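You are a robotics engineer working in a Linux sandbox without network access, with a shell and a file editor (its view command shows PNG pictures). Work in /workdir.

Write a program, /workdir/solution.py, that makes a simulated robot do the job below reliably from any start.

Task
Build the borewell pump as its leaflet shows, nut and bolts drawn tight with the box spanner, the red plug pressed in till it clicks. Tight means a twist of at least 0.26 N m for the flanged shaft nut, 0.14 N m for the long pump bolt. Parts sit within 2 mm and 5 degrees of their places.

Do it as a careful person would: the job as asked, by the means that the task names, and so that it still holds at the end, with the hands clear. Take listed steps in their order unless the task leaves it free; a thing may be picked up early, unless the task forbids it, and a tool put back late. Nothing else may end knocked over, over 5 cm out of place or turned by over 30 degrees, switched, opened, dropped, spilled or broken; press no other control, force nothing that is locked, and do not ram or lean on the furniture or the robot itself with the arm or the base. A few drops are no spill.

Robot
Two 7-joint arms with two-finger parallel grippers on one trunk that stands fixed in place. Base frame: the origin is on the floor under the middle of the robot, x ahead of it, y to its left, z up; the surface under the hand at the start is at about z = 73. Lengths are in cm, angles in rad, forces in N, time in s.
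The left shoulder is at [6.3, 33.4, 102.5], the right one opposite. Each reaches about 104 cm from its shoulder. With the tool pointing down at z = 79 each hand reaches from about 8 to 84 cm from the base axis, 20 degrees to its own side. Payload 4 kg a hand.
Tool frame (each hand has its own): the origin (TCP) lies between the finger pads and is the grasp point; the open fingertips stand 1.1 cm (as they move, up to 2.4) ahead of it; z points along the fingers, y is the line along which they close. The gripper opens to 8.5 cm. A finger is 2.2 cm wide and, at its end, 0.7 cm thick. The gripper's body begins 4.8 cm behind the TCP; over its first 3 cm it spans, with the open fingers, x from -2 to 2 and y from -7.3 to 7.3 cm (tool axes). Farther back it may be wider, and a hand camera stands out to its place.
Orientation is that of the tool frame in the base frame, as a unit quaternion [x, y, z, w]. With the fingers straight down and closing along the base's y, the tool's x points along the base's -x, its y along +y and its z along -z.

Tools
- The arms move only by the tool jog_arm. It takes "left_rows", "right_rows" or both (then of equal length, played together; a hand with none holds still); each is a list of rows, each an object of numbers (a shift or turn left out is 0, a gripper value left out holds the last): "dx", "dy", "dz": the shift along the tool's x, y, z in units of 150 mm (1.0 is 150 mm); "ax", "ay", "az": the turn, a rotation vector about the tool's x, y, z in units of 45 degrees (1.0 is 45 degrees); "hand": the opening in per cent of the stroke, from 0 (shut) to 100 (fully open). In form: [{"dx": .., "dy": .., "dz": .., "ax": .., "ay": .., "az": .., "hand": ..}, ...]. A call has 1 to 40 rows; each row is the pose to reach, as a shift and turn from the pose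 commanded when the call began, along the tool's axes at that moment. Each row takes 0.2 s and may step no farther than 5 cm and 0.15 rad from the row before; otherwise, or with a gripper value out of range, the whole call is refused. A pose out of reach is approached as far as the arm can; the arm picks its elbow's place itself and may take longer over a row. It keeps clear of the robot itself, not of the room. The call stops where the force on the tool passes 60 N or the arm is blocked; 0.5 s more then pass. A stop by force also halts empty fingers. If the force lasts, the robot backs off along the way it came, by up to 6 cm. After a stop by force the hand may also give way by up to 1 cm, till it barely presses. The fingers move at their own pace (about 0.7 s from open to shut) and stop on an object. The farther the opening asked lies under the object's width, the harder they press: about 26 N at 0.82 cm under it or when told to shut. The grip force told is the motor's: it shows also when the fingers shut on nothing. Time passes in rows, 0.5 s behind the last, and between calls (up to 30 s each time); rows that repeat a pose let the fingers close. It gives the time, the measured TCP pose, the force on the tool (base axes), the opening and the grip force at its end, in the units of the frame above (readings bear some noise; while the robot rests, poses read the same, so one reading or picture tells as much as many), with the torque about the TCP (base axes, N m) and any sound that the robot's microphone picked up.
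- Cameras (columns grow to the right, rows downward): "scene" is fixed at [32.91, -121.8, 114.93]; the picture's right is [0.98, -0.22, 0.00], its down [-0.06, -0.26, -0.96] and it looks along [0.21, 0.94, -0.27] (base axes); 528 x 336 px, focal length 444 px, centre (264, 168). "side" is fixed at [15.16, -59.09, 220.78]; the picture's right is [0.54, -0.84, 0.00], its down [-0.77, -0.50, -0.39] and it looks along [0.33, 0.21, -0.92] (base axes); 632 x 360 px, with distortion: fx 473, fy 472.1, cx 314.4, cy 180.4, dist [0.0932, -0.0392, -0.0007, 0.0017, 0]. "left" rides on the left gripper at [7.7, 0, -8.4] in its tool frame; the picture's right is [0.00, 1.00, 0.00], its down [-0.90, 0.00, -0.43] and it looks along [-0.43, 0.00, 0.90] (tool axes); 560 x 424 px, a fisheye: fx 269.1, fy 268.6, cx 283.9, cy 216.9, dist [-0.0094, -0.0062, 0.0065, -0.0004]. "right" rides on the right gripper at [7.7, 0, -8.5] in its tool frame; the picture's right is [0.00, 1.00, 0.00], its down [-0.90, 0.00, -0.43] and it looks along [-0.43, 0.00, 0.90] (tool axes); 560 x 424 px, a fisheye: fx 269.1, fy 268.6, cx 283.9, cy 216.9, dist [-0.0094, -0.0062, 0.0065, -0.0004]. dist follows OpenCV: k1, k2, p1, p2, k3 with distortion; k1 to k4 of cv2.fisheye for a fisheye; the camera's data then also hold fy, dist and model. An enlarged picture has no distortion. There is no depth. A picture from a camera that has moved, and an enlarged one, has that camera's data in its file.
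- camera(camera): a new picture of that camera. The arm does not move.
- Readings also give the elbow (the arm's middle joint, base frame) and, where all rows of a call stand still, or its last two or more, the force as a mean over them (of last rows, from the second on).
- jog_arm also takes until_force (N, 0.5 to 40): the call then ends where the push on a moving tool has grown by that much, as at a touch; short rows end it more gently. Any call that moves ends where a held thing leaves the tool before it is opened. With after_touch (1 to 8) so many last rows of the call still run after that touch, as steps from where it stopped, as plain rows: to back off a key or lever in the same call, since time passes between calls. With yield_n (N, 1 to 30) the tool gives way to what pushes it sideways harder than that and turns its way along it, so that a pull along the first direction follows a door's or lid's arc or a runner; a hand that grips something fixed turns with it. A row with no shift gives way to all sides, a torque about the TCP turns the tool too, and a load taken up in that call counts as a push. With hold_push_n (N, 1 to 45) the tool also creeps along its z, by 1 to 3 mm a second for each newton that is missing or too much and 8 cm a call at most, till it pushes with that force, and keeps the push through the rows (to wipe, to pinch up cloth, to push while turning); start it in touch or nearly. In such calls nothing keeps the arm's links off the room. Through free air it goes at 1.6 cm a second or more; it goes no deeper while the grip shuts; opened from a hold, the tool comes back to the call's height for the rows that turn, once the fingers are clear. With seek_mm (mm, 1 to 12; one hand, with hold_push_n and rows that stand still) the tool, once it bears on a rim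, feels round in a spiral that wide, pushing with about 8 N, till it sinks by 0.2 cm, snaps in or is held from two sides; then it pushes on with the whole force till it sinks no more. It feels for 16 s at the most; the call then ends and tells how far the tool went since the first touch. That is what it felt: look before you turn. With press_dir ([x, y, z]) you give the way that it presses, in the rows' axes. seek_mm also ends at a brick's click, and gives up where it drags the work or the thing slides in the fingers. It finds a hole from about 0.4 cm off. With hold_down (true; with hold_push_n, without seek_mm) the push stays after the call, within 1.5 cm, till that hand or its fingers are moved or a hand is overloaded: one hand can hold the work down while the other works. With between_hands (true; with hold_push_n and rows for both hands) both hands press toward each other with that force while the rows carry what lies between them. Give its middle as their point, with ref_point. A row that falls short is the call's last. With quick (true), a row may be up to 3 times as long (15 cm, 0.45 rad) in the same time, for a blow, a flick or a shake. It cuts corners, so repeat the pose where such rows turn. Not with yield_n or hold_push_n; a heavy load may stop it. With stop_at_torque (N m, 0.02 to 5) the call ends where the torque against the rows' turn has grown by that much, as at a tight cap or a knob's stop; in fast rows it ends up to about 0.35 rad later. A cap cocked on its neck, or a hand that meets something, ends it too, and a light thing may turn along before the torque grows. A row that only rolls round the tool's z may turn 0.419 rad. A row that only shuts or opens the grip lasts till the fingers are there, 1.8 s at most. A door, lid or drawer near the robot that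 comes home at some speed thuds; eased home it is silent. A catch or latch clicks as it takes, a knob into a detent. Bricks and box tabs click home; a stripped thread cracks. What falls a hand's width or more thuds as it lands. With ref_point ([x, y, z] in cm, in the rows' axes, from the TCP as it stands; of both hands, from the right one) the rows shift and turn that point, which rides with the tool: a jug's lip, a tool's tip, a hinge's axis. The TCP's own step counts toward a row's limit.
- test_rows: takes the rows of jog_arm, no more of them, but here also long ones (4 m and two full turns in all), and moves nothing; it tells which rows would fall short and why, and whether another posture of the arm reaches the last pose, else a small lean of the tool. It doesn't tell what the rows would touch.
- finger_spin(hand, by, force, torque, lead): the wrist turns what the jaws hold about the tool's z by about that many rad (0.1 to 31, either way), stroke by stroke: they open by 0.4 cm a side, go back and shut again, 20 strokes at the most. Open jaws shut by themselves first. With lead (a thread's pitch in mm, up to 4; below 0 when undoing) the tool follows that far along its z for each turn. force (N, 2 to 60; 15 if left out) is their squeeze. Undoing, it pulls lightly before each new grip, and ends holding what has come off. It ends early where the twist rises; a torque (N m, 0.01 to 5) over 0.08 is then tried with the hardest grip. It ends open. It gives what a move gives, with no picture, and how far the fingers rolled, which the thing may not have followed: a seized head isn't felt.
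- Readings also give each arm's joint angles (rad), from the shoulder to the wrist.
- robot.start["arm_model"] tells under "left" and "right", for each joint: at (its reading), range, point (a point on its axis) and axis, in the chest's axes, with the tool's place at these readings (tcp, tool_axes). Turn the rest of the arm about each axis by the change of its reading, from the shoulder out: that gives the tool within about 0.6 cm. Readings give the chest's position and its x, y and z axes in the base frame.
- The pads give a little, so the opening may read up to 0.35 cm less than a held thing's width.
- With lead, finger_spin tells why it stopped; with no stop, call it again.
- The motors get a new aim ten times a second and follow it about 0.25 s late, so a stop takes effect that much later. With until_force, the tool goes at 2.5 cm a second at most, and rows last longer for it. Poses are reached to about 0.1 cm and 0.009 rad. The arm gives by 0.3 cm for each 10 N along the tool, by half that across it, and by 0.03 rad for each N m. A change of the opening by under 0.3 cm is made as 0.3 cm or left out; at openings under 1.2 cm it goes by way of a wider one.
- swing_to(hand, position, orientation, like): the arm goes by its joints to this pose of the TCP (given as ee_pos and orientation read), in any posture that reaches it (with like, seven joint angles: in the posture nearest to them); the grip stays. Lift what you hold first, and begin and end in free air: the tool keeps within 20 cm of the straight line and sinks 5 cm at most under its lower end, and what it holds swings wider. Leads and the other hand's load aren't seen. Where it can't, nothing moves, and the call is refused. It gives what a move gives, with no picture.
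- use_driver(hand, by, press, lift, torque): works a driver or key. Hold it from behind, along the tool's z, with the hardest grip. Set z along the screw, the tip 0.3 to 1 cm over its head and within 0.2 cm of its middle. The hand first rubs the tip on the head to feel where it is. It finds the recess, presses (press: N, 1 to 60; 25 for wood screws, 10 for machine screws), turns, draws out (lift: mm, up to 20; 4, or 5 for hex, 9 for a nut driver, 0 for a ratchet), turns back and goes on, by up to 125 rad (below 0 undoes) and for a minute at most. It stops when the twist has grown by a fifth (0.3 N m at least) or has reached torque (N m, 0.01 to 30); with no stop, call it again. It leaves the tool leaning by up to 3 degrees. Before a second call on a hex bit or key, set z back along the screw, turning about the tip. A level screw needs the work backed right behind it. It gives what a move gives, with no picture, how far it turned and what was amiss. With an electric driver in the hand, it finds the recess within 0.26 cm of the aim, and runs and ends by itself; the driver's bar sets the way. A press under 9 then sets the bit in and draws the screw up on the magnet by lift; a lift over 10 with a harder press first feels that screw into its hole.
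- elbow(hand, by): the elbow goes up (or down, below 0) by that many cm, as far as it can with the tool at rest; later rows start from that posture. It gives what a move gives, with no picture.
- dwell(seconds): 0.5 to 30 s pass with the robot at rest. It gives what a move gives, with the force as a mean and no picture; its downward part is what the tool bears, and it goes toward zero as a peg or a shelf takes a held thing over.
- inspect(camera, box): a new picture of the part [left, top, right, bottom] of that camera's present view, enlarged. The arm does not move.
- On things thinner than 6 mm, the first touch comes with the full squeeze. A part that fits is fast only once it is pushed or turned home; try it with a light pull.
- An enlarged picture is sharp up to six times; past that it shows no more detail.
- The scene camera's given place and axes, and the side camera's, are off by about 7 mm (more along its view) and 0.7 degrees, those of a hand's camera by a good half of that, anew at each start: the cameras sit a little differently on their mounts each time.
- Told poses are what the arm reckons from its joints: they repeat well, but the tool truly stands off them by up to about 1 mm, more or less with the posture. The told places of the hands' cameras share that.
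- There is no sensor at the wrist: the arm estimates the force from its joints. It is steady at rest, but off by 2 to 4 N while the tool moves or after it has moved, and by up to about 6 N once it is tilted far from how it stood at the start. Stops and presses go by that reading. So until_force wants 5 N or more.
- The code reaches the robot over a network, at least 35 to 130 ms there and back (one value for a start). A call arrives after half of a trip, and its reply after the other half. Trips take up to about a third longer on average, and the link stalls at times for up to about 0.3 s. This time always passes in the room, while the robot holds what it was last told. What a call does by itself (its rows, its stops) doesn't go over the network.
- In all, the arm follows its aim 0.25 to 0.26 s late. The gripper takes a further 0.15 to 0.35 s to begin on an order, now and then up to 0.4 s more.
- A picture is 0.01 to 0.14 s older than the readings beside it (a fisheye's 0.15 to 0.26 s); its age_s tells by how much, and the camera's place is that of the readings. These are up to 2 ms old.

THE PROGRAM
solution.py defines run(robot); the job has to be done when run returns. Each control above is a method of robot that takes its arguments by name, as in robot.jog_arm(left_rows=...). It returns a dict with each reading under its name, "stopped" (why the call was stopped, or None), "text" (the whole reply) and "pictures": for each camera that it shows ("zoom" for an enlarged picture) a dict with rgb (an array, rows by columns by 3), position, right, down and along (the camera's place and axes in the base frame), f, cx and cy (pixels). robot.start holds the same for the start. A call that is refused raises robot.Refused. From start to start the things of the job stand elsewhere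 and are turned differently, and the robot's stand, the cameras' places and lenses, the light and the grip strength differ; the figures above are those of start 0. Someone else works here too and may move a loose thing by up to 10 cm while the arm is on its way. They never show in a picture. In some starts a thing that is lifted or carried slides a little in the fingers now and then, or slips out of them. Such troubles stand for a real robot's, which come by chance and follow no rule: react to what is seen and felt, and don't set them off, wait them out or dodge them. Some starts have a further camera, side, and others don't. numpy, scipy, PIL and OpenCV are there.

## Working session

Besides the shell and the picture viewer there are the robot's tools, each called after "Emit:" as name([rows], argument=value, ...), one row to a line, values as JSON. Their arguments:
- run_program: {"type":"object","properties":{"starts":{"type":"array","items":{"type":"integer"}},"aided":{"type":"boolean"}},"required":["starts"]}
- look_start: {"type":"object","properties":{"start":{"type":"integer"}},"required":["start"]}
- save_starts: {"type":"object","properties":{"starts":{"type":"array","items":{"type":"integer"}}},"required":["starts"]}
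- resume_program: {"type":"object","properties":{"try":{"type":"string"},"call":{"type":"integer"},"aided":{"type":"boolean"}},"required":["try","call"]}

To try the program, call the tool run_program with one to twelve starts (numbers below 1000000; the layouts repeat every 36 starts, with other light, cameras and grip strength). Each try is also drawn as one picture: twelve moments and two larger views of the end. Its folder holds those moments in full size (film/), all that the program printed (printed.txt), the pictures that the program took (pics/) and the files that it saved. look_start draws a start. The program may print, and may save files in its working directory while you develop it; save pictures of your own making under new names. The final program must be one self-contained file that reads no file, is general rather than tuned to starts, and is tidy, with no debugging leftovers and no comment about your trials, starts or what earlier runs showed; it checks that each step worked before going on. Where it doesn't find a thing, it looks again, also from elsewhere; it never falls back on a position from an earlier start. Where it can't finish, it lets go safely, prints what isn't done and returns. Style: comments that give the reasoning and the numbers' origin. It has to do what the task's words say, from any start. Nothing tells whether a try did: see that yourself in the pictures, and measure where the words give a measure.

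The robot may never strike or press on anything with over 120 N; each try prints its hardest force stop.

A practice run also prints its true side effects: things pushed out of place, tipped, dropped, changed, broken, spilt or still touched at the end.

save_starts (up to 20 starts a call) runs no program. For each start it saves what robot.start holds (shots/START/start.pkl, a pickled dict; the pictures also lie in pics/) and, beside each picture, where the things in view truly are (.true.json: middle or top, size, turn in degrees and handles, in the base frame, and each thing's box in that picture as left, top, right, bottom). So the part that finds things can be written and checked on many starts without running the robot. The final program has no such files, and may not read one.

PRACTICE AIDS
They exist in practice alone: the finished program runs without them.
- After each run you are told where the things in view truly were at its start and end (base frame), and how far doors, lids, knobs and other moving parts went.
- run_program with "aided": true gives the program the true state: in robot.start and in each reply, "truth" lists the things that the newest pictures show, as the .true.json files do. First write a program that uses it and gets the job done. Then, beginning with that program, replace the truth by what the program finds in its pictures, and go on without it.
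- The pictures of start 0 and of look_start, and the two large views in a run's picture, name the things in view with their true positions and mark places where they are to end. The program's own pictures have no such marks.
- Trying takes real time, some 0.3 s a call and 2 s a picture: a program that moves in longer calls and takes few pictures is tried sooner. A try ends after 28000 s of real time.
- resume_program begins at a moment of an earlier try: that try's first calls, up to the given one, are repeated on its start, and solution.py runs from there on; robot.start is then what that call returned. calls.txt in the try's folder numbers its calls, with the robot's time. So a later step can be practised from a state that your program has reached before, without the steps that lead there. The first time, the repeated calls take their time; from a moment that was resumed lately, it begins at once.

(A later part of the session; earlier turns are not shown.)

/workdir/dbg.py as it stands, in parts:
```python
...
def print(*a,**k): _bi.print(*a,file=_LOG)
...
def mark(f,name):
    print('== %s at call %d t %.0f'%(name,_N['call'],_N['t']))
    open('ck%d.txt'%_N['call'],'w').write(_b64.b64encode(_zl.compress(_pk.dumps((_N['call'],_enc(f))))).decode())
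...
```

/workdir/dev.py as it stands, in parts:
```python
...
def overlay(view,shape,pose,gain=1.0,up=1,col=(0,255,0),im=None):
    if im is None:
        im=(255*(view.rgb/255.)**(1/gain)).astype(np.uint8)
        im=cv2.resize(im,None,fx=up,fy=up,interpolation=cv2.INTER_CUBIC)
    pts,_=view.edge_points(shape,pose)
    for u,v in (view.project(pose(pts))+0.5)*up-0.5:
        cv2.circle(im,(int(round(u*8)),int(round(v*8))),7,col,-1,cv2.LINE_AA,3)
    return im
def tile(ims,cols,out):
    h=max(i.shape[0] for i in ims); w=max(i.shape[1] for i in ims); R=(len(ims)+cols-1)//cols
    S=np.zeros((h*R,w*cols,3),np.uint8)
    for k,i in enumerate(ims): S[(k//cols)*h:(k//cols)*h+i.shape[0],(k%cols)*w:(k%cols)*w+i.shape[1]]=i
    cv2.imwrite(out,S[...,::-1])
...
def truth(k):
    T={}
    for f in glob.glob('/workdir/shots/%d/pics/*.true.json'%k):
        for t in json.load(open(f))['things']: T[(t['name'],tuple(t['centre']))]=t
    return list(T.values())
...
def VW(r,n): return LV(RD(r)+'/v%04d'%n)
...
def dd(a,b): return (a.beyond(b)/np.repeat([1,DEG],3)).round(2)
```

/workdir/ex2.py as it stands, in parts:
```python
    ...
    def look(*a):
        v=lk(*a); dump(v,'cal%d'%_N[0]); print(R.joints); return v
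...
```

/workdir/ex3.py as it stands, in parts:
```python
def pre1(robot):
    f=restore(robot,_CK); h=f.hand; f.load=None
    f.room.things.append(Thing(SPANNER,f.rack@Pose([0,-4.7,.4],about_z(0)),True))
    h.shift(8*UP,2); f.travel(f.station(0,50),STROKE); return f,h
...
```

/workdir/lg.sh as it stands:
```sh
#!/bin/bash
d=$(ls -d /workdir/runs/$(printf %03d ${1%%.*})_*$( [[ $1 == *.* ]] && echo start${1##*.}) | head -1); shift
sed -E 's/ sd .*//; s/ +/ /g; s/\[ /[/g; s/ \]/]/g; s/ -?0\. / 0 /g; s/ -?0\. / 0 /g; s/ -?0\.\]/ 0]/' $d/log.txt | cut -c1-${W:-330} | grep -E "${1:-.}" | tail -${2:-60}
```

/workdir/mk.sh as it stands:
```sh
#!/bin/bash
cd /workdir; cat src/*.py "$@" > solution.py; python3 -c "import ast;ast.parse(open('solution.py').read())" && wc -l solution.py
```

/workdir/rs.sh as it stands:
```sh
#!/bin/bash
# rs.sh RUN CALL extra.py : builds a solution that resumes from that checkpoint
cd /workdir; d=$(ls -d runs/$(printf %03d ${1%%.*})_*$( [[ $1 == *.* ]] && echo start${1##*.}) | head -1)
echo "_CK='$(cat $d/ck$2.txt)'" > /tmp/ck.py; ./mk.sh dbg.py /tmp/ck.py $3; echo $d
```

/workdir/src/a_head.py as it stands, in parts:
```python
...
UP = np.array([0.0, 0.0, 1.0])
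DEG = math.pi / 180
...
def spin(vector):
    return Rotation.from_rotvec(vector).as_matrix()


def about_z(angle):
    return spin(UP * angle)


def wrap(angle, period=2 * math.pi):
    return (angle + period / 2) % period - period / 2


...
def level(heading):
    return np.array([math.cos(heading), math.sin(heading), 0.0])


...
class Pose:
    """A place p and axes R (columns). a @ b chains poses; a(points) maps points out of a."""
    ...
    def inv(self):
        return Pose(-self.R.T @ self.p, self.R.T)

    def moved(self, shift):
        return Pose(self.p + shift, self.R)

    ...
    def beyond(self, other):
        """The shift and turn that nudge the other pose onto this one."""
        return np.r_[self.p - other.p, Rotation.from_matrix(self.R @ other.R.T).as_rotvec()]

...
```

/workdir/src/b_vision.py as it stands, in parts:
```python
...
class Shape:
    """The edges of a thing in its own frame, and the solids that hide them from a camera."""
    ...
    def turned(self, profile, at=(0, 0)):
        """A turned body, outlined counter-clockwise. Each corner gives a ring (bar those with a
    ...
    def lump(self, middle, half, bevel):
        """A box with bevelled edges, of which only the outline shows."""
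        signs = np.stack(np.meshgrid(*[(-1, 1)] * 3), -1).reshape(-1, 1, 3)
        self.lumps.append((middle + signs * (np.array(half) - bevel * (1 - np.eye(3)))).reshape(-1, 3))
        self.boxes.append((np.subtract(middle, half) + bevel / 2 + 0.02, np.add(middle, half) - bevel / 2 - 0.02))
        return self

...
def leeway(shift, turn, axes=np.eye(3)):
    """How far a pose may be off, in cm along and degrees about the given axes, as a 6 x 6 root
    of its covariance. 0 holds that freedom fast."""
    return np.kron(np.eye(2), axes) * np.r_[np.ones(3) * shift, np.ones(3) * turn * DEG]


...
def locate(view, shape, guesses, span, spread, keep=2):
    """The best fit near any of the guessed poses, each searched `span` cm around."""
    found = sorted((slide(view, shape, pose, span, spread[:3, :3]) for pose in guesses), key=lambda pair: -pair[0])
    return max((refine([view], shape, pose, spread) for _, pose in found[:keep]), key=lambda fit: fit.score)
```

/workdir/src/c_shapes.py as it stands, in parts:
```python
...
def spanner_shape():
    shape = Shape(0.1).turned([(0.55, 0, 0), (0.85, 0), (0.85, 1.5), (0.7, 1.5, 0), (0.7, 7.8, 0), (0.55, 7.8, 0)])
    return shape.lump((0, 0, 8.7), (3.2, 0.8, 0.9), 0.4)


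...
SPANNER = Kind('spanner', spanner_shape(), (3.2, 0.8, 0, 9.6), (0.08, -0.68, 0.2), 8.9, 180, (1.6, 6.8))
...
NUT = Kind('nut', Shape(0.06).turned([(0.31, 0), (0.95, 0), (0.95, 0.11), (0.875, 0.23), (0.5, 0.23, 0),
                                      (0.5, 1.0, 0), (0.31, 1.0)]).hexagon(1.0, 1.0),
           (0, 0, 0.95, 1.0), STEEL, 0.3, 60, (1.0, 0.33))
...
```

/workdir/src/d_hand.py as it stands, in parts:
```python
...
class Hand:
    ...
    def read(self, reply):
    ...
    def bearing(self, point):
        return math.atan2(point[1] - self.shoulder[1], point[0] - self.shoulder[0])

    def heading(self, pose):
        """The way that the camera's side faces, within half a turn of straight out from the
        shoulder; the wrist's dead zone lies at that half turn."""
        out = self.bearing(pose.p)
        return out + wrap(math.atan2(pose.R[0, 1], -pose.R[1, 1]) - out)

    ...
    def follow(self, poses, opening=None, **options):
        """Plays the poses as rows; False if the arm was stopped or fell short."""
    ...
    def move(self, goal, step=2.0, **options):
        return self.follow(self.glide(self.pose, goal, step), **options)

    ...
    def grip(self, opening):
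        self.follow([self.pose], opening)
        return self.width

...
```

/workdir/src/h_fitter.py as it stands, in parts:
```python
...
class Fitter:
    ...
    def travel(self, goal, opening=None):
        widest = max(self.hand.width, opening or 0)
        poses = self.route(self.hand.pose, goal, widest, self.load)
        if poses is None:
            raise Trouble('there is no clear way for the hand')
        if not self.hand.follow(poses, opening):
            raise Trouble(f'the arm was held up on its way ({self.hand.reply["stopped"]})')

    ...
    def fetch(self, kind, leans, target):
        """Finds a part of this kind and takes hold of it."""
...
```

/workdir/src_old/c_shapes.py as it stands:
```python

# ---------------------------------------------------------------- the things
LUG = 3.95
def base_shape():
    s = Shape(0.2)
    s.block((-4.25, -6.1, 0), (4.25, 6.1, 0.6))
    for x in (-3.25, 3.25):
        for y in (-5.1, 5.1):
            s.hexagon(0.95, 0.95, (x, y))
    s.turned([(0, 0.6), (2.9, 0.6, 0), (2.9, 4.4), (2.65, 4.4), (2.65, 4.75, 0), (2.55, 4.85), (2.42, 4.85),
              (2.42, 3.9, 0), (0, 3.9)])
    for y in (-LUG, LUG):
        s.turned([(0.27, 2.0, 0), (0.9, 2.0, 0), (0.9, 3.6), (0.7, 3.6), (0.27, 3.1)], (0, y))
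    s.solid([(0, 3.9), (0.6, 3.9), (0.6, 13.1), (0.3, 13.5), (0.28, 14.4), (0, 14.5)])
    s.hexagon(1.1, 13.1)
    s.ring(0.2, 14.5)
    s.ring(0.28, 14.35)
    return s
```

```bash
cd /workdir && cat dbg.py pre1.py ex3.py dev.py ov.py; cat t3.py
```

```text
# ======================= development only
import pickle as _pk, time as _time, io as _io, base64 as _b64, zlib as _zl, sys as _sys, traceback as _tb
np.set_printoptions(precision=3, suppress=True, linewidth=200, legacy='1.25')
import builtins as _bi
_LOG=open('log.txt','w',buffering=1)
say=_bi.print
def print(*a,**k): _bi.print(*a,file=_LOG)
_N={'call':0,'pic':0,'t':0}
def dump(view,name):
    d={k:v for k,v in view.__dict__.items() if k not in('soft','fields','screen')}
    for k in ('told','cam','tool'): d[k]=None if d[k] is None else (d[k].p,d[k].R)
    _pk.dump(d,open(name+'.pkl','wb'))
class _Spy:
    def __init__(s,r): s._r=r; s.start=r.start; s.Refused=r.Refused
    def __getattr__(s,n):
        f=getattr(s._r,n)
        def g(**k):
            _N['call']+=1; rep=f(**k); _N['t']=rep.get('time_s',_N['t'])
            if n in('finger_spin','use_driver') or rep.get('stopped') or 'seek_mm' in k or any(w in rep['text'] for w in('click','thud','crack','Sound','sound')):
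                print('  #%d t%.0f %s'%(_N['call'],_N['t'],n),{a:b for a,b in k.items() if 'rows' not in a},'|',' '.join(l for l in rep['text'].split('\n') if not l.startswith(('left_','right_','chest','time_s'))),'F',rep.get('right_force'),'T',rep.get('right_wrist_torque'),'w',rep.get('right_gripper_width'))
            return rep
        return g
_KINDS={k:v for k,v in list(globals().items()) if isinstance(v,Kind)}
def _name(shape): return next((k for k,v in _KINDS.items() if v.shape is shape),'pump')
_look=Hand.look
def _look2(s,*a,**k):
    v=_look(s,*a,**k); v.n=_N['call']; dump(v,'v%04d'%v.n); return v
Hand.look=_look2
_locate=locate
def locate(view,shape,guesses,*a,**k):
    f=_locate(view,shape,guesses,*a,**k); g=guesses[len(guesses)//2]; who=_sys._getframe(1).f_code.co_name
    if who!='calibrate':
        d=f.pose.beyond(g)/np.repeat([1,DEG],3)
        print('  #%d %s %s %.2f'%(view.n,who,_name(shape),f.score),'d',d.round(2),'sd',None if f.cov is None else (np.sqrt(np.diag(f.cov))/np.repeat([1,DEG],3)).round(2))
        _pk.dump((_name(shape),f.pose.p,f.pose.R,g.p,g.R),open('f%04d_%s.pkl'%(view.n,_name(shape)),'wb'))
        if not hasattr(view,'im'): view.im=view.rgb.copy()
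        for u,v in view.project(f.pose(view.edge_points(shape,f.pose)[0])):
            cv2.circle(view.im,(int(u*8),int(v*8)),6,(0,255,0) if _name(shape)!='pump' else (0,255,255),-1,cv2.LINE_AA,3)
        cv2.imwrite('o%04d.jpg'%view.n,view.im[...,::-1])
    return f
_CL={k:v for k,v in list(globals().items()) if isinstance(v,type) and k in('Pose','Thing','Shape','Room','Hand','View','Fitter','Builder')}
def _enc(x):
    if isinstance(x,Kind): return ('K',next(k for k,v in _KINDS.items() if v is x))
    if type(x).__name__ in _CL: return ('O',type(x).__name__,{k:_enc(v) for k,v in x.__dict__.items() if k not in('robot','reply','rgb','soft','fields')})
    if isinstance(x,list): return [_enc(v) for v in x]
    return ('V',x)
def _dec(x):
    if isinstance(x,list): return [_dec(v) for v in x]
    if x[0]=='K': return _KINDS[x[1]]
    if x[0]=='V': return x[1]
    c=_CL.get('Builder' if x[1]=='Fitter' and 'Builder' in _CL else x[1]); o=c.__new__(c); o.__dict__.update({k:_dec(v) for k,v in x[2].items()}); return o
def mark(f,name):
    print('== %s at call %d t %.0f'%(name,_N['call'],_N['t']))
    open('ck%d.txt'%_N['call'],'w').write(_b64.b64encode(_zl.compress(_pk.dumps((_N['call'],_enc(f))))).decode())
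def restore(robot,text,call=None):
    _N['call'],e=_pk.loads(_zl.decompress(_b64.b64decode(text))); _N['call']=call or _N['call']; f=_dec(e); f.robot=f.hand.robot=robot; f.pump.__dict__.setdefault('lumps',[])
    old=f.hand.pose; f.hand.read(robot.dwell(seconds=0.5)); f.hand.pose=f.hand.measured; print('resumed, off by',f.hand.pose.beyond(old)); return f
def guarded(fn):
    def run(robot):
        try: fn(_Spy(robot))
        except Exception as e:
            print(_tb.format_exc()); say('EXC',repr(e)[:200])
    return run
def pre1(robot):
    f=restore(robot,_CK); h=f.hand; f.load=None
    f.room.things.append(Thing(SPANNER,f.rack@Pose([0,-4.7,.4],about_z(0)),True))
    h.shift(8*UP,2); f.travel(f.station(0,50),STROKE); return f,h
def pre1(robot):
    f=restore(robot,_CK); h=f.hand; f.load=None
    f.room.things.append(Thing(SPANNER,f.rack@Pose([0,-4.7,.4],about_z(0)),True))
    h.shift(8*UP,2); f.travel(f.station(0,50),STROKE); return f,h
@guarded
def run(robot):
    f,h=pre1(robot)
    f.fetch(SPANNER,(-20,-25),f.base@Pose([0,0,f.top+.8])); print(h.joints)
    f.travel(Pose([48,-12,108],hand_axes(90*DEG,0)))
    print(h.move(Pose([48,-8,100],hand_axes(90*DEG,85*DEG)),3))
    sp=h.pose@f.load.pose; tip=sp.p; ax=-sp.R[:,2]
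    L=Hand.__new__(Hand); L.__dict__.update(h.__dict__); L.side='left'; L.read(robot.dwell(seconds=.5)); L.pose=L.measured; L.shoulder=h.shoulder*[1,-1,1]; L.mounts=[h.mount]; L.fix=Pose([0,0,0])
    for side in (0,10):
        t=L.aimed(tip+24*ax+[side,0,0],-90*DEG,85*DEG); print(L.move(t,3),L.pose.p); v=L.look(tip,2.5)
    _pk.dump((sp.p,sp.R),open('sp.pkl','wb'))
import pickle, glob, json, sys, os, time
import numpy as np, cv2
np.set_printoptions(precision=3,suppress=True,linewidth=160)
for f in sorted(glob.glob('/workdir/src/*.py')): exec(compile(open(f).read(),f,'exec'))
def L(f): return pickle.load(open(f+'.pkl','rb'))
def overlay(view,shape,pose,gain=1.0,up=1,col=(0,255,0),im=None):
    if im is None:
        im=(255*(view.rgb/255.)**(1/gain)).astype(np.uint8)
        im=cv2.resize(im,None,fx=up,fy=up,interpolation=cv2.INTER_CUBIC)
    pts,_=view.edge_points(shape,pose)
    for u,v in (view.project(pose(pts))+0.5)*up-0.5:
        cv2.circle(im,(int(round(u*8)),int(round(v*8))),7,col,-1,cv2.LINE_AA,3)
    return im
def tile(ims,cols,out):
    h=max(i.shape[0] for i in ims); w=max(i.shape[1] for i in ims); R=(len(ims)+cols-1)//cols
    S=np.zeros((h*R,w*cols,3),np.uint8)
    for k,i in enumerate(ims): S[(k//cols)*h:(k//cols)*h+i.shape[0],(k%cols)*w:(k%cols)*w+i.shape[1]]=i
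    cv2.imwrite(out,S[...,::-1])
def label(im,t): cv2.putText(im,t,(4,14),0,0.5,(255,255,0),1,cv2.LINE_AA); return im
def P6(x): return Pose(x[:3],spin(x[3:]))
def bundle(pics,build,D,poses,pose_of,pose_sig,fix0=None,fix_sig=(.4,.4,.4,.007,.007,.007),dsig=0.15,fixed=(),tool_sig=(.03,.0005),reach=(0.12,0.08,0.05,0.03,0.02,0.02),tools=None,verbose=True):
    "dims D (dict), object poses (list), pose_of[view]; returns D,poses,fix,views"
    keys=[k for k in D if k not in fixed]; D=dict(D); D0=dict(D); fix=fix0 or Pose([0,0,0])
    nv=len(pics); err=[Pose([0,0,0]) for _ in pics]
    sig=np.r_[fix_sig,np.tile(pose_sig,len(poses)) if np.ndim(pose_sig)==1 else np.ravel(pose_sig),np.tile([tool_sig[0]]*3+[tool_sig[1]]*3,nv),[dsig]*len(keys)]
    tot=np.zeros(len(sig)); views=[View(p,None,*(tools[i] if tools else ())) for i,p in enumerate(pics)]
    def state(x):
        f=fix@P6(x[:6]); ps=[Pose(p.p+x[6+6*i:9+6*i],spin(x[9+6*i:12+6*i])@p.R) for i,p in enumerate(poses)]
        o=6+6*len(poses); es=[e@P6(x[o+6*i:o+6*i+6]) for i,e in enumerate(err)]
        d=dict(D); d.update({k:D[k]+x[o+6*nv+i] for i,k in enumerate(keys)})
        return f,ps,es,d
    for rc in reach:
        s=build(D); obs=[]
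        for i,v in enumerate(views):
            v.cam=v.told@fix@err[i]; pose=poses[pose_of[i]]
            idx=np.nonzero(~s.hides(s.off,pose.inv()(v.cam.p))&v.shows(pose(s.pts)))[0]
            R=max(1.6,rc*v.scale(pose(s.pts[idx].mean(0))))
            uv,n=v.normals(pose,s.pts[idx],s.tan[idx]); m,w=v.match(uv,n,R,max(1.0,round(R/2.5)/2))
            obs.append((idx,uv+n*m[:,None],n,w,R/2.5))
        def res(x,dims=False):
            f,ps,es,d=state(x); pts=build(d).pts if dims else s.pts
            if len(pts)!=len(s.pts): return None
            return np.concatenate([((v.project(ps[pose_of[i]](pts[o[0]]),v.told@f@es[i])-o[1])*o[2]).sum(1) for i,(v,o) in enumerate(zip(views,obs))])
        r0=res(tot*0); Jm=np.zeros((len(r0),len(sig)))
        for j in range(len(sig)):
            if sig[j]>0:
                for e in (1e-5,-1e-5):
                    x=np.zeros(len(sig)); x[j]=e; r=res(x,j>=len(sig)-len(keys))
                    if r is not None: Jm[:,j]=(r-r0)/e*sig[j]; break
        W=np.concatenate([o[3] for o in obs]); G=np.concatenate([np.full(len(o[3]),o[4]) for o in obs]); st=np.zeros(len(sig))
        for _ in range(5):
            w=W/(1+((r0+Jm@st)/G)**2)/G**2/10
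            H=Jm.T@(Jm*w[:,None])+np.eye(len(sig))
            st=np.linalg.solve(H,-Jm.T@(w*r0)-tot)
        tot+=st; fix,poses,err,D=state(st*sig); left=r0+Jm@st
    sd=np.sqrt(np.diag(np.linalg.inv(H)))*sig
    for i,v in enumerate(views): v.cam=v.told@fix@err[i]
    if verbose:
        print('score %.2f'%(W*np.exp(-(left/1.6/G)**2)).mean(),'fix',fix.p,Rotation.from_matrix(fix.R).as_rotvec()/DEG,'sd',sd[:3],sd[3:6]/DEG)
        print({k:round(D[k],3) for k in D}); print('  sd',{k:round(sd[len(sig)-len(keys)+i],3) for i,k in enumerate(keys) if sd[len(sig)-len(keys)+i]>0.015})
    return D,poses,fix,views,err
np.set_printoptions(legacy='1.25')
def rect(view,O,U,V,ur,vr,s=100,gain=1.0,step=0.5):
    u=np.arange(ur[0],ur[1],1/s); v=np.arange(vr[1],vr[0],-1/s)
    P=np.array(O,float)+u[None,:,None]*np.array(U,float)+v[:,None,None]*np.array(V,float)
    im=cv2.remap(view.rgb,view.project(P).astype(np.float32),None,cv2.INTER_CUBIC)
    if gain!=1: im=(255*(im/255.)**(1/gain)).astype(np.uint8)
    o=im.copy()
    for g in np.arange(np.ceil(ur[0]/step)*step,ur[1],step):
        x=int(round((g-ur[0])*s)); cv2.line(o,(x,0),(x,len(v)),(0,255,255),1)
    for g in np.arange(np.ceil(vr[0]/step)*step,vr[1],step):
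        y=int(round((vr[1]-g)*s)); cv2.line(o,(0,y),(len(u),y),(0,255,255),1)
    im=cv2.addWeighted(im,0.75,o,0.25,0)
    for g in np.arange(np.ceil(ur[0]/step/2)*step*2,ur[1],step*2): cv2.putText(im,'%g'%g,(int((g-ur[0])*s)+2,10),0,0.35,(255,0,255),1)
    for g in np.arange(np.ceil(vr[0]/step/2)*step*2,vr[1],step*2): cv2.putText(im,'%g'%g,(2,int((vr[1]-g)*s)-2),0,0.35,(255,0,255),1)
    return im
def ray(view,uv):
    x=(np.array(uv,float)-view.centre)/view.f
    return unit(view.cam.R@np.r_[x,1])
def tri(*obs):
    A=0;b=0
    for v,uv in obs:
        d=ray(v,uv); M=np.eye(3)-np.outer(d,d); A=A+M; b=b+M@v.cam.p
    return np.linalg.solve(A,b)
def onz(v,uv,z):
    d=ray(v,uv); return v.cam.p+d*(z-v.cam.p[2])/d[2]
def LV(f):
    d=pickle.load(open(f if f.endswith('.pkl') else f+'.pkl','rb')); v=View.__new__(View); v.screen=None; v.__dict__.update(d); v.soft={}; v.fields={}
    for k in ('told','cam','tool'):
        if d[k] is not None: setattr(v,k,Pose(*d[k]))
    return v
def truth(k):
    T={}
    for f in glob.glob('/workdir/shots/%d/pics/*.true.json'%k):
        for t in json.load(open(f))['things']: T[(t['name'],tuple(t['centre']))]=t
    return list(T.values())
def RD(r):
    r=str(r); return glob.glob('/workdir/runs/%03d_*%s'%(int(r.split('.')[0]),r.split('.')[1] if '.' in r else ''))[0]
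def VW(r,n): return LV(RD(r)+'/v%04d'%n)
def FT(r,n,name):
    _,p,R,gp,gR=pickle.load(open(RD(r)+'/f%04d_%s.pkl'%(n,name),'rb')); return Pose(p,R),Pose(gp,gR)
def dd(a,b): return (a.beyond(b)/np.repeat([1,DEG],3)).round(2)
import sys,glob,cv2,numpy as np
d=glob.glob('/workdir/runs/%03d_*%s'%(int(sys.argv[1].split('.')[0]),sys.argv[1].split('.')[1] if '.' in sys.argv[1] else ''))[0]
size=int(sys.argv[2]); ims=[]
import pickle,os
fs=sys.argv[3:] or [f[-8:-4] for f in sorted(glob.glob(d+'/o*.jpg'))]
for n in fs:
    raw=n.endswith('r'); n=int(n.rstrip('r')); f=d+'/o%04d.jpg'%n
    im=cv2.imread(f) if os.path.exists(f) and not raw else pickle.load(open(d+'/v%04d.pkl'%n,'rb'))['rgb'][...,::-1].copy()
    im=cv2.resize(im,(size,size*im.shape[0]//im.shape[1]),interpolation=cv2.INTER_AREA); im=cv2.copyMakeBorder(im,0,size-im.shape[0],0,0,0); cv2.putText(im,str(n),(3,14),0,.5,(0,255,255),1); ims.append(im)
c=min(len(ims),max(1,1260//size)); ims+=[0*ims[0]]*(-len(ims)%c)
cv2.imwrite('/workdir/v/a.png',np.vstack([np.hstack(ims[i:i+c]) for i in range(0,len(ims),c)]))
# offline check of the planner on surveyed layouts
from t1 import *
class Rb: pass
def offline(k):
    r=Rb(); r.start=pickle.load(open(f'shots/{k}/start.pkl','rb')); return Fitter(r)
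if __name__=='__main__':
  for k in (0,9,11):
    f=offline(k); V,b=views(k); f.hand.swing=lambda g:None; f.tour=lambda:V; Hand.move=lambda *a:None
    f.hand.fix=V[0].told.inv()@V[0].cam; calibrate=lambda *a:b
    import dev; dev.calibrate=calibrate
    t=time.time(); f.set_up(); print(k,time.time()-t); f.hand.pose=f.station(0,48)
    for th in f.room.things:
        if th.loose and th.kind not in (SPANNER,BOLT):
            t=time.time()
            try:
                g,o=f.plan_grasp(th,(30,35,40,45,50),b@Pose([0,0,15.5])); print(th.kind.name[:4],th.pose.p[:2].round(),'h%.0f l%.0f'%((f.hand.heading(g)-f.hand.bearing(g.p))/DEG,180-g.tilt/DEG),'%.1fs'%(time.time()-t),end='; ')
            except Trouble as e: print(e,th.pose.p)
    print()
```

View /workdir/start0/pics/000_right.png

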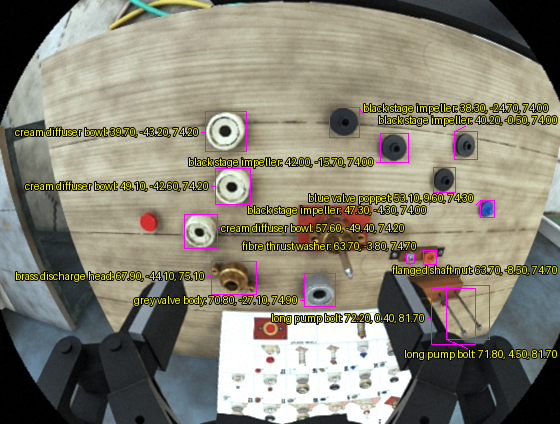

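```bash
cd /workdir && ls runs | tail -8; ls runs/019_start7 | head -50; cat runs/021*/log.txt | tail -20; python3 -c "
from dev import *
for t in truth(7): print(t)
" | cut -c1-330
```

```text
014_start7
015_start7
016_start7
017_start7
018_start7
019_start7
020_start7
021_start7
calls.txt
ck243.txt
f0205_SLEEVE.pkl
f0211_SLEEVE.pkl
f0211_pump.pkl
f0217_SLEEVE.pkl
f0217_pump.pkl
f0220_NUT.pkl
f0226_NUT.pkl
f0226_pump.pkl
f0234_NUT.pkl
f0234_pump.pkl
f0237_SPANNER.pkl
film
film.png
log.txt
o0205.jpg
o0211.jpg
o0217.jpg
o0220.jpg
o0226.jpg
o0234.jpg
o0237.jpg
pics
printed.txt
solution.py
v0205.pkl
v0211.pkl
v0217.pkl
v0220.pkl
v0226.pkl
v0234.pkl
v0237.pkl
v0243.pkl
v0247.pkl
v0250.pkl
resumed, off by [22.375 -2.335 -3.822  0.023  0.024 -1.206]
Traceback (most recent call last):
  File "solution.py", line 1187, in run
    try: fn(_Spy(robot))
         ~~^^^^^^^^^^^^^
  File "solution.py", line 1198, in run
    f,h=pre1(robot)
        ~~~~^^^^^^^
  File "solution.py", line 1195, in pre1
    h.shift(8*UP,2); f.travel(f.station(0,50),STROKE); return f,h
                     ~~~~~~~~^^^^^^^^^^^^^^^^^^^^^^^^
  File "solution.py", line 905, in travel
    raise Trouble('there is no clear way for the hand')
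<run_path>.Trouble: there is no clear way for the hand

{'name': 'fibre thrust washer', 'centre': [63.7, -3.8, 74.7], 'size': [3.0, 3.0, 0.4], 'yaw': -90.0, 'tilt': 0, 'foot_top_z': [74.5, 74.9], 'box': [242, 192, 259, 209]}
{'name': 'black stage impeller', 'centre': [64.7, 12.1, 74.0], 'size': [4.5, 4.5, 2.0], 'yaw': 105.0, 'tilt': 0, 'foot_top_z': [73.0, 75.0], 'box': [328, 191, 354, 217]}
{'name': 'cream diffuser bowl', 'centre': [60.8, -40.7, 74.2], 'size': [5.8, 5.8, 2.4], 'yaw': -102.0, 'tilt': 0, 'foot_top_z': [73.0, 75.5], 'box': [70, 173, 96, 204]}
{'name': 'black stage impeller', 'centre': [66.9, -17.1, 74.0], 'size': [4.5, 4.5, 2.0], 'yaw': 158.0, 'tilt': 0, 'foot_top_z': [73.0, 75.0], 'box': [171, 203, 194, 227]}
{'name': 'cream diffuser bowl', 'centre': [70.9, -27.1, 74.2], 'size': [5.8, 5.8, 2.4], 'yaw': 176.0, 'tilt': 0, 'foot_top_z': [73.0, 75.5], 'box': [128, 218, 156, 248]}
{'name': 'black stage impeller', 'centre': [51.8, -38.5, 74.0], 'size': [4.5, 4.5, 2.0], 'yaw': 42.0, 'tilt': 0, 'foot_top_z': [73.0, 75.0], 'box': [72, 134, 93, 160]}
{'name': 'cream diffuser bowl', 'centre': [69.4, -40.6, 74.2], 'size': [5.8, 5.8, 2.4], 'yaw': -176.0, 'tilt': 0, 'foot_top_z': [73.0, 75.5], 'box': [81, 211, 105, 240]}
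{'name': 'black stage impeller', 'centre': [41.2, -29.0, 74.0], 'size': [4.5, 4.5, 2.0], 'yaw': -38.0, 'tilt': 0, 'foot_top_z': [73.0, 75.0], 'box': [99, 70, 126, 101]}
{'name': 'cream diffuser bowl', 'centre': [51.0, -62.2, 74.2], 'size': [5.8, 5.8, 2.4], 'yaw': 0.0, 'tilt': 0, 'foot_top_z': [73.0, 75.5], 'box': [10, 141, 33, 171]}
{'name': 'bronze shaft sleeve', 'centre': [46.5, -4.6, 73.6], 'size': [1.9, 1.9, 1.2], 'yaw': 11.0, 'tilt': 0, 'foot_top_z': [73.0, 74.2], 'box': [236, 92, 250, 104]}
{'name': 'grey valve body', 'centre': [73.4, -61.7, 74.9], 'size': [5.8, 5.8, 3.8], 'yaw': -15.0, 'tilt': 0, 'foot_top_z': [73.0, 76.9], 'box': [32, 226, 55, 253]}
{'name': 'blue valve poppet', 'centre': [41.8, 3.2, 74.3], 'size': [3.8, 3.8, 2.6], 'yaw': 63.0, 'tilt': 0, 'foot_top_z': [73.0, 75.6], 'box': [280, 58, 305, 80]}
{'name': 'brass discharge head', 'centre': [49.5, -49.7, 75.1], 'size': [9.5, 5.8, 4.2], 'yaw': -76.0, 'tilt': 0, 'foot_top_z': [73.0, 77.2], 'box': [31, 126, 62, 161]}
{'name': 'flanged shaft nut', 'centre': [63.6, -8.4, 74.7], 'size': [1.9, 1.9, 1.0], 'yaw': -95.0, 'tilt': 0, 'foot_top_z': [74.2, 75.2], 'box': [220, 194, 231, 204]}
{'name': 'long pump bolt', 'centre': [71.8, 4.5, 81.7], 'size': [1.3, 1.3, 16.6], 'yaw': -90.0, 'tilt': 2, 'foot_top_z': [73.4, 90.0], 'box': [297, 248, 306, 299]}
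{'name': 'long pump bolt', 'centre': [72.2, 0.4, 81.7], 'size': [1.3, 1.3, 16.6], 'yaw': -90.0, 'tilt': 2, 'foot_top_z': [73.4, 90.0], 'box': [270, 248, 279, 303]}
```

```bash
cd /workdir && sed -i 's/h.shift(8\*UP,2); f.travel(f.station(0,50),STROKE); return f,h/h.shift(8*UP,2); h.grip(STROKE); h.swing(f.station(0,50,42)); return f,h/' ex3.py pre1.py && ./rs.sh 19 243 ex3.py
```

```text
1206 solution.py
runs/019_start7
```

Emit:
resume_program(try="019_start7", call=243)

```text
start 7: the program ran to its end; ended at 765 s after 19 calls; force stops 0; side effects: bw spanner is still touched; picture: runs/022_start7/film.png
truly, at the start (base frame, cm): fibre thrust washer middle [63.7, -3.8, 74.7], turned -90.0 degrees; black stage impeller middle [64.7, 12.1, 74.0], turned 105.0 degrees; cream diffuser bowl middle [60.8, -40.7, 74.2], turned -102.0 degrees; black stage impeller middle [66.9, -17.1, 74.0], turned 158.0 degrees; cream diffuser bowl middle [70.9, -27.1, 74.2], turned 176.0 degrees; black stage impeller middle [51.8, -38.5, 74.0], turned 42.0 degrees; cream diffuser bowl middle [69.4, -40.6, 74.2], turned -176.0 degrees; black stage impeller middle [41.2, -29.0, 74.0], turned -38.0 degrees; cream diffuser bowl middle [51.0, -62.2, 74.2], turned 0.0 degrees; bronze shaft sleeve middle [46.5, -4.6, 73.6], turned 11.0 degrees; grey valve body middle [73.4, -61.7, 74.9], turned -15.0 degrees; blue valve poppet middle [41.8, 3.2, 74.3], turned 63.0 degrees; brass discharge head middle [49.5, -49.7, 75.1], turned -76.0 degrees; flanged shaft nut middle [63.6, -8.4, 74.7], turned -95.0 degrees; long pump bolt middle [71.8, 4.5, 81.7], turned -90.0 degrees; long pump bolt middle [72.2, 0.4, 81.7], turned -90.0 degrees
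truly, at the end (base frame, cm): cream diffuser bowl middle [57.6, -25.0, 80.8], turned -87.0 degrees; cream diffuser bowl middle [57.6, -24.9, 84.8], turned -179.0 degrees; cream diffuser bowl middle [57.5, -25.0, 82.8], turned -162.0 degrees; cream diffuser bowl middle [57.6, -25.0, 78.8], turned 41.0 degrees; bronze shaft sleeve middle [57.5, -25.0, 86.2], turned -17.0 degrees; grey valve body middle [73.4, -61.7, 74.9], turned -15.0 degrees; blue valve poppet middle [41.8, 3.2, 74.3], turned 63.0 degrees; brass discharge head middle [49.5, -49.7, 75.1], turned -76.0 degrees; flanged shaft nut middle [57.5, -25.0, 87.3], turned 29.0 degrees; long pump bolt middle [71.8, 4.5, 81.7], turned -90.0 degrees; long pump bolt middle [72.2, 0.4, 81.7], turned -90.0 degrees; red dust plug middle [36.7, -45.8, 73.9], turned 15.0 degrees; yellow box spanner middle [48.1, -3.7, 101.0], turned 90.0 degrees
```

```bash
cd /workdir && ./lg.sh 22; ls runs/022_start7; python3 ov.py 22 620 $(ls runs/022_start7 | grep '^v0' | tail -2 | sed 's/v0*//; s/.pkl/r/')
```

```text
resumed, off by [22.375 -2.335 -3.822 0.023 0.024 -1.206]
 #250 examine SPANNER 0.57 d [0. 0.09 -0.12 0 0 0.03]
[0.089 1.075 -0.853 1.248 1.248 0.956 1.944]
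True
False [46.43 23.68 105.61]
False [57.17 16.49 102.73]
calls.txt
f0250_SPANNER.pkl
film
film.png
log.txt
o0250.jpg
pics
printed.txt
solution.py
sp.pkl
v0250.pkl
v0259.pkl
v0262.pkl
```

View /workdir/v/a.png

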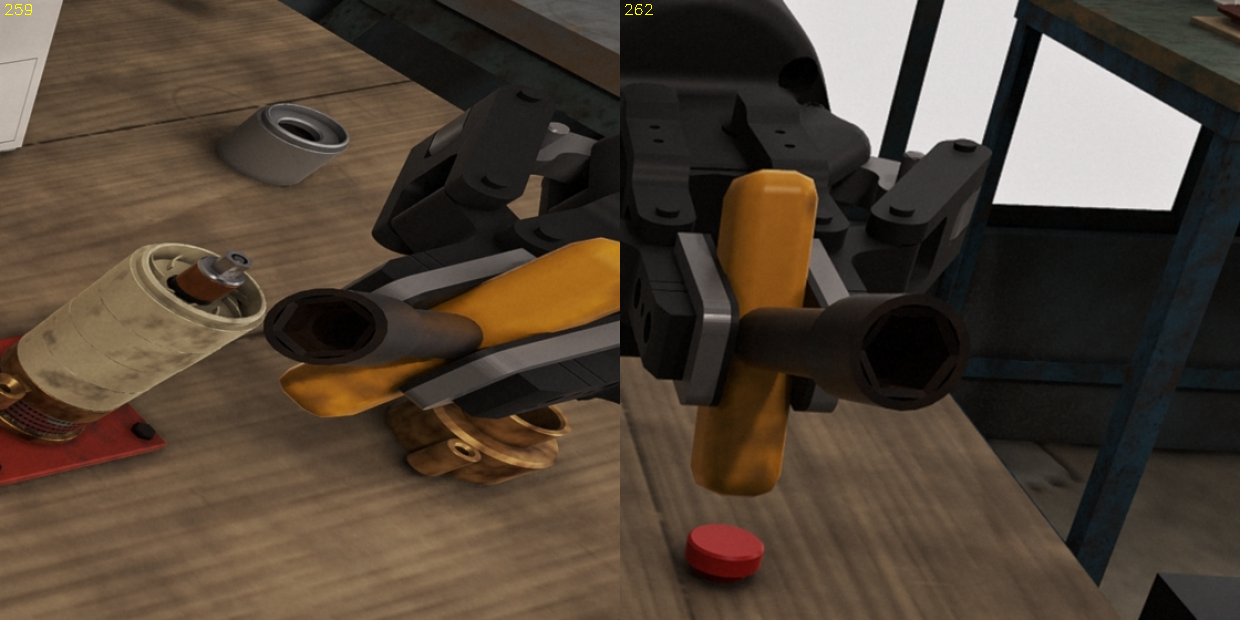

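```bash
cd /workdir && cat > /tmp/a.py <<'E'
from dev import *
v=VW(22,262); im=v.rgb; print(im.shape)
s=im.shape[0]/620
c=im[int(270*s):int(430*s),int(210*s):int(370*s)]
c=cv2.resize((255*np.clip(c/90.,0,1)**0.7).astype(np.uint8),(500,500),interpolation=cv2.INTER_CUBIC)
v2=VW(19,243); d=cv2.resize((255*(v2.rgb/255.)**0.6).astype(np.uint8),(500,500))
tile([c,d],2,'v/a.png')
E
python3 -c "exec(open('/tmp/a.py').read())"
```

```text
(560, 560, 3)
```

View /workdir/v/a.png

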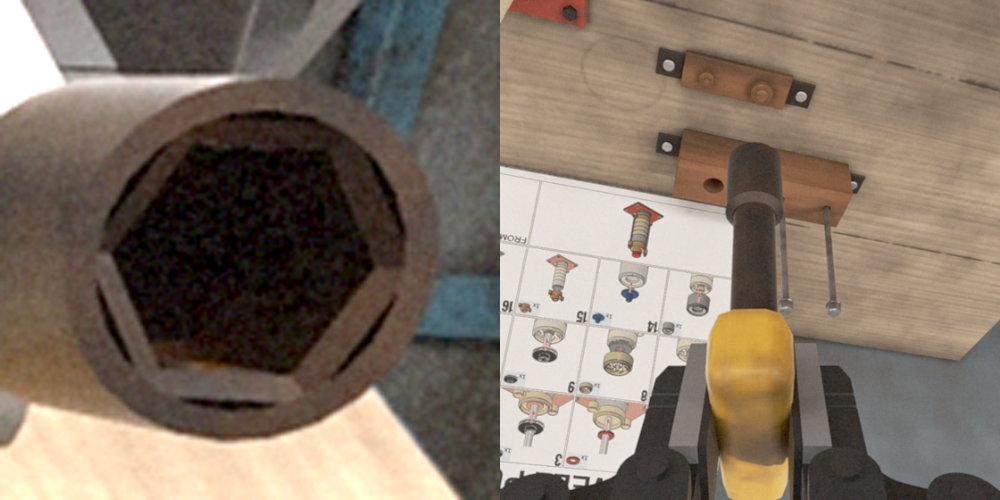

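```bash
cd /workdir && cat > /tmp/a.py <<'E'
from dev import *
v=VW(19,243)
print(v.tool.p, v.opening)
def shp(L,r2=0.7):
    s=Shape(0.1).turned([(0.55,0,0),(0.85,0),(0.85,L),(r2,L,0),(r2,7.8,0),(0.55,7.8,0)])
    return s.lump((0,0,8.7),(3.2,0.8,0.9),0.4)
R=spin([0,0,0])
ax=np.array([math.sin(25*DEG),0,math.cos(25*DEG)])
held=Pose([3.52,0,8.82],np.column_stack([np.cross([0,1,0],-ax),[0,1,0],-ax]))
g=v.tool@held
ims=[]
for L,r2 in((2.0,.62),(2.4,.62),(2.8,.62),(3.0,.62),(3.0,.7),(2.4,.7),(2.4,.66),(3.0,.66)):
    f=locate(v,shp(L,r2),[g],0.6,leeway([.3,.1,.3],[2,4,3],about_z(math.atan2(v.tool.R[1,0],v.tool.R[0,0]))))
    print(L,r2,'%.2f'%f.score,dd(f.pose,g))
    ims.append(overlay(v,shp(L,r2),f.pose,1.6)[100:460,180:380])
tile(ims,8,'v/a.png')
E
python3 -c "exec(open('/tmp/a.py').read())"
```

```text
[ 47.415  -8.135 112.452] 1.6
2.0 0.62 0.63 [ 0.33  0.03 -0.08 -0.26 -0.42  0.25]
2.4 0.62 0.52 [-0.07 -0.02 -0.1  -0.24  0.89  0.22]
2.8 0.62 0.54 [ 0.12  0.02 -0.08 -0.08 -0.21  0.29]
3.0 0.62 0.54 [ 0.11  0.02 -0.08 -0.08 -0.18  0.28]
3.0 0.7 0.47 [ 0.1   0.01 -0.07 -0.07 -0.2   0.29]
2.4 0.7 0.46 [-0.08 -0.02 -0.09 -0.25  0.86  0.17]
2.4 0.66 0.43 [-0.21 -0.03  0.09 -0.18  0.25  0.28]
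3.0 0.66 0.43 [-0.05 -0.01  0.15 -0.15 -0.99  0.73]
```

View /workdir/v/a.png

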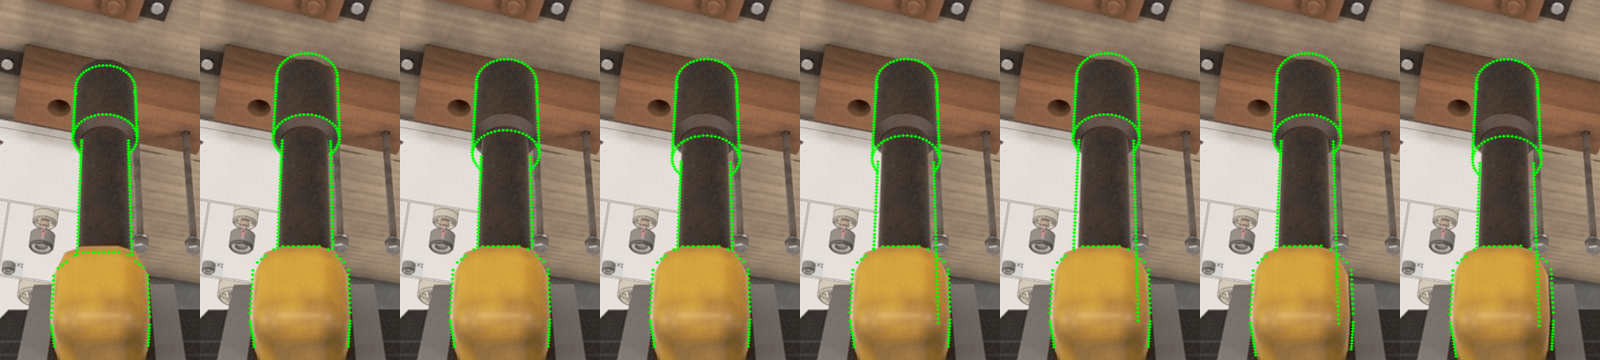

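```bash
cd /workdir && cat > /tmp/a.py <<'E'
from dev import *
v=VW(19,243)
def shp(L,r2=0.7,r1=.85):
    s=Shape(0.1).turned([(0.55,0,0),(r1,0),(r1,L),(r2,L),(r2,7.8,0),(0.5,7.8,0)])
    return s.lump((0,0,8.7),(3.2,0.8,0.9),0.4)
ax=np.array([math.sin(25*DEG),0,math.cos(25*DEG)])
held=Pose([3.52,0,8.82],np.column_stack([np.cross([0,1,0],-ax),[0,1,0],-ax]))
g=v.tool@held
ims=[]
for L in (2.1,2.2,2.3):
  for r2 in (.55,.58,.6,.62):
   for r1 in (.83,.85,.87):
    f=locate(v,shp(L,r2,r1),[g],0.6,leeway([.3,.1,.3],[2,4,3],about_z(math.atan2(v.tool.R[1,0],v.tool.R[0,0]))))
    if f.score>.66:print(L,r2,r1,'%.2f'%f.score,dd(f.pose,g))
E
python3 -c "exec(open('/tmp/a.py').read())"
```

```text
2.1 0.58 0.83 0.66 [ 0.1  -0.02 -0.07 -0.3  -0.18  0.25]
2.1 0.6 0.83 0.71 [ 0.23  0.01 -0.07 -0.16 -0.82  0.3 ]
2.1 0.6 0.85 0.67 [ 0.22  0.   -0.09 -0.39  0.05  0.19]
2.2 0.58 0.83 0.74 [ 0.11 -0.02 -0.07 -0.29 -0.23  0.26]
2.2 0.58 0.85 0.69 [ 0.14 -0.01 -0.08 -0.27 -0.3   0.25]
2.2 0.6 0.83 0.75 [ 0.12 -0.02 -0.09 -0.29 -0.17  0.23]
2.2 0.6 0.85 0.71 [ 0.16 -0.01 -0.11 -0.27 -0.24  0.22]
2.3 0.58 0.83 0.70 [ 0.1  -0.02 -0.08 -0.3  -0.15  0.24]
2.3 0.6 0.83 0.70 [ 0.12 -0.02 -0.1  -0.3  -0.09  0.21]
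```

```bash
cd /workdir && python3 - <<'E'
s=open('src/c_shapes.py').read()
s=s.replace("[(0.55, 0, 0), (0.85, 0), (0.85, 1.5), (0.7, 1.5, 0), (0.7, 7.8, 0), (0.55, 7.8, 0)]","[(0.5, 0, 0), (0.83, 0), (0.83, 2.2), (0.6, 2.2), (0.6, 7.8, 0), (0.5, 7.8, 0)]")
open('src/c_shapes.py','w').write(s)
E
cat pre1.py > ex3.py; cat >> ex3.py <<'E'
@guarded
def run(robot):
    f,h=pre1(robot)
    f.fetch(SPANNER,(-20,-25),f.base@Pose([0,0,f.top+.8])); print(h.joints); print('held',f.load.pose.p)
    h.grip(0)
    nut=f.base@Pose([0,0,13.8]); load=f.load
    def tool(tip,turn):
        t=Pose(tip,about_z(0))@load.pose.inv()
        return t.turned(about_z(h.bearing(tip)+turn-math.atan2(t.R[0,1],-t.R[1,1])),tip)
    for turn in (60,140):
        over=tool(nut([0,0,1.5]),turn*DEG); back=2.2*level(h.heading(over))
        f.travel(over.moved(-back)); print(h.joints)
        pose=h.pose@load.pose
        view=h.look(nut([0,0,3])-back/2,5)
        axes=about_z(h.heading(h.pose))
        fit=locate(view,SPANNER.shape,[pose],0.6,leeway([.3,.1,.3],[2,4,3],axes))
        load.pose=h.pose.inv()@fit.pose; print('held',load.pose.p)
        view.screen=SPANNER.shape,fit.pose
        pump=locate(view,f.pump,[f.base],0.3,leeway(0.1,0)).pose
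        n=nut.moved(pump.p-f.base.p)
        fit=locate(view,NUT.shape,[n@Pose([0,0,0],about_z(a*DEG)) for a in range(-30,30,10)],0.1,leeway([.05,.05,.05],[0,0,8]),6)
        print('nut',fit.pose.p,fit.pose.yaw/DEG)
    target=Pose(n.p,about_z(fit.pose.yaw+30*DEG))
    pose=h.pose@load.pose
    target=Pose(n.p,about_z(pose.yaw+wrap(target.yaw-pose.yaw,60*DEG)))
    h.move(target.moved(1.4*UP)@load.pose.inv(),0.5)
    mark(f,'over nut')
    h.read(robot.dwell(seconds=.5)); print(h.force,h.torque)
    ok=h.move(target.moved(0.0*UP)@load.pose.inv(),0.1,until_force=6)
    print(ok,'tip over seat',(h.measured@load.pose).p-n.p,h.force,h.torque)
    h.look(nut([0,0,3]),5)
    start=h.pose; pivot=(h.pose@load.pose).p
    for k in range(1,26):
        h.follow([start.turned(about_z(-k*4*DEG),pivot)]*1)
        h.read(robot.dwell(seconds=.5))
        print(k*4,'meas %.1f'%(h.measured.beyond(start)[5]/DEG),h.force,h.torque)
        if k%8==0: h.look(nut([0,0,3]),5)
E
./rs.sh 19 243 ex3.py
```

```text
1232 solution.py
runs/019_start7
```

Emit:
resume_program(try="019_start7", call=243)

```text
start 7: the program ran to its end; ended at 812 s after 78 calls; force stops 0; side effects: bw spanner is still touched; picture: runs/023_start7/film.png
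truly, at the start (base frame, cm): fibre thrust washer middle [63.7, -3.8, 74.7], turned -90.0 degrees; black stage impeller middle [64.7, 12.1, 74.0], turned 105.0 degrees; cream diffuser bowl middle [60.8, -40.7, 74.2], turned -102.0 degrees; black stage impeller middle [66.9, -17.1, 74.0], turned 158.0 degrees; cream diffuser bowl middle [70.9, -27.1, 74.2], turned 176.0 degrees; black stage impeller middle [51.8, -38.5, 74.0], turned 42.0 degrees; cream diffuser bowl middle [69.4, -40.6, 74.2], turned -176.0 degrees; black stage impeller middle [41.2, -29.0, 74.0], turned -38.0 degrees; cream diffuser bowl middle [51.0, -62.2, 74.2], turned 0.0 degrees; bronze shaft sleeve middle [46.5, -4.6, 73.6], turned 11.0 degrees; grey valve body middle [73.4, -61.7, 74.9], turned -15.0 degrees; blue valve poppet middle [41.8, 3.2, 74.3], turned 63.0 degrees; brass discharge head middle [49.5, -49.7, 75.1], turned -76.0 degrees; flanged shaft nut middle [63.6, -8.4, 74.7], turned -95.0 degrees; long pump bolt middle [71.8, 4.5, 81.7], turned -90.0 degrees; long pump bolt middle [72.2, 0.4, 81.7], turned -90.0 degrees
truly, at the end (base frame, cm): black stage impeller middle [57.5, -25.0, 84.6], turned 122.0 degrees; cream diffuser bowl middle [57.6, -25.0, 80.8], turned -87.0 degrees; cream diffuser bowl middle [57.6, -24.9, 84.8], turned -179.0 degrees; cream diffuser bowl middle [57.5, -25.0, 82.8], turned -162.0 degrees; cream diffuser bowl middle [57.6, -25.0, 78.8], turned 41.0 degrees; bronze shaft sleeve middle [57.5, -25.0, 86.2], turned -50.0 degrees; grey valve body middle [73.4, -61.7, 74.9], turned -15.0 degrees; blue valve poppet middle [41.8, 3.2, 74.3], turned 63.0 degrees; brass discharge head middle [49.5, -49.7, 75.1], turned -76.0 degrees; flanged shaft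 nut middle [57.5, -25.0, 87.3], turned -44.0 degrees; long pump bolt middle [71.8, 4.5, 81.7], turned -90.0 degrees; long pump bolt middle [72.2, 0.4, 81.7], turned -90.0 degrees; red dust plug middle [36.7, -45.8, 73.9], turned 15.0 degrees; yellow box spanner middle [57.5, -25.0, 91.8], turned -113.0 degrees; borewell pump leaflet middle [88.0, -21.9, 86.3], turned -89.0 degrees
```

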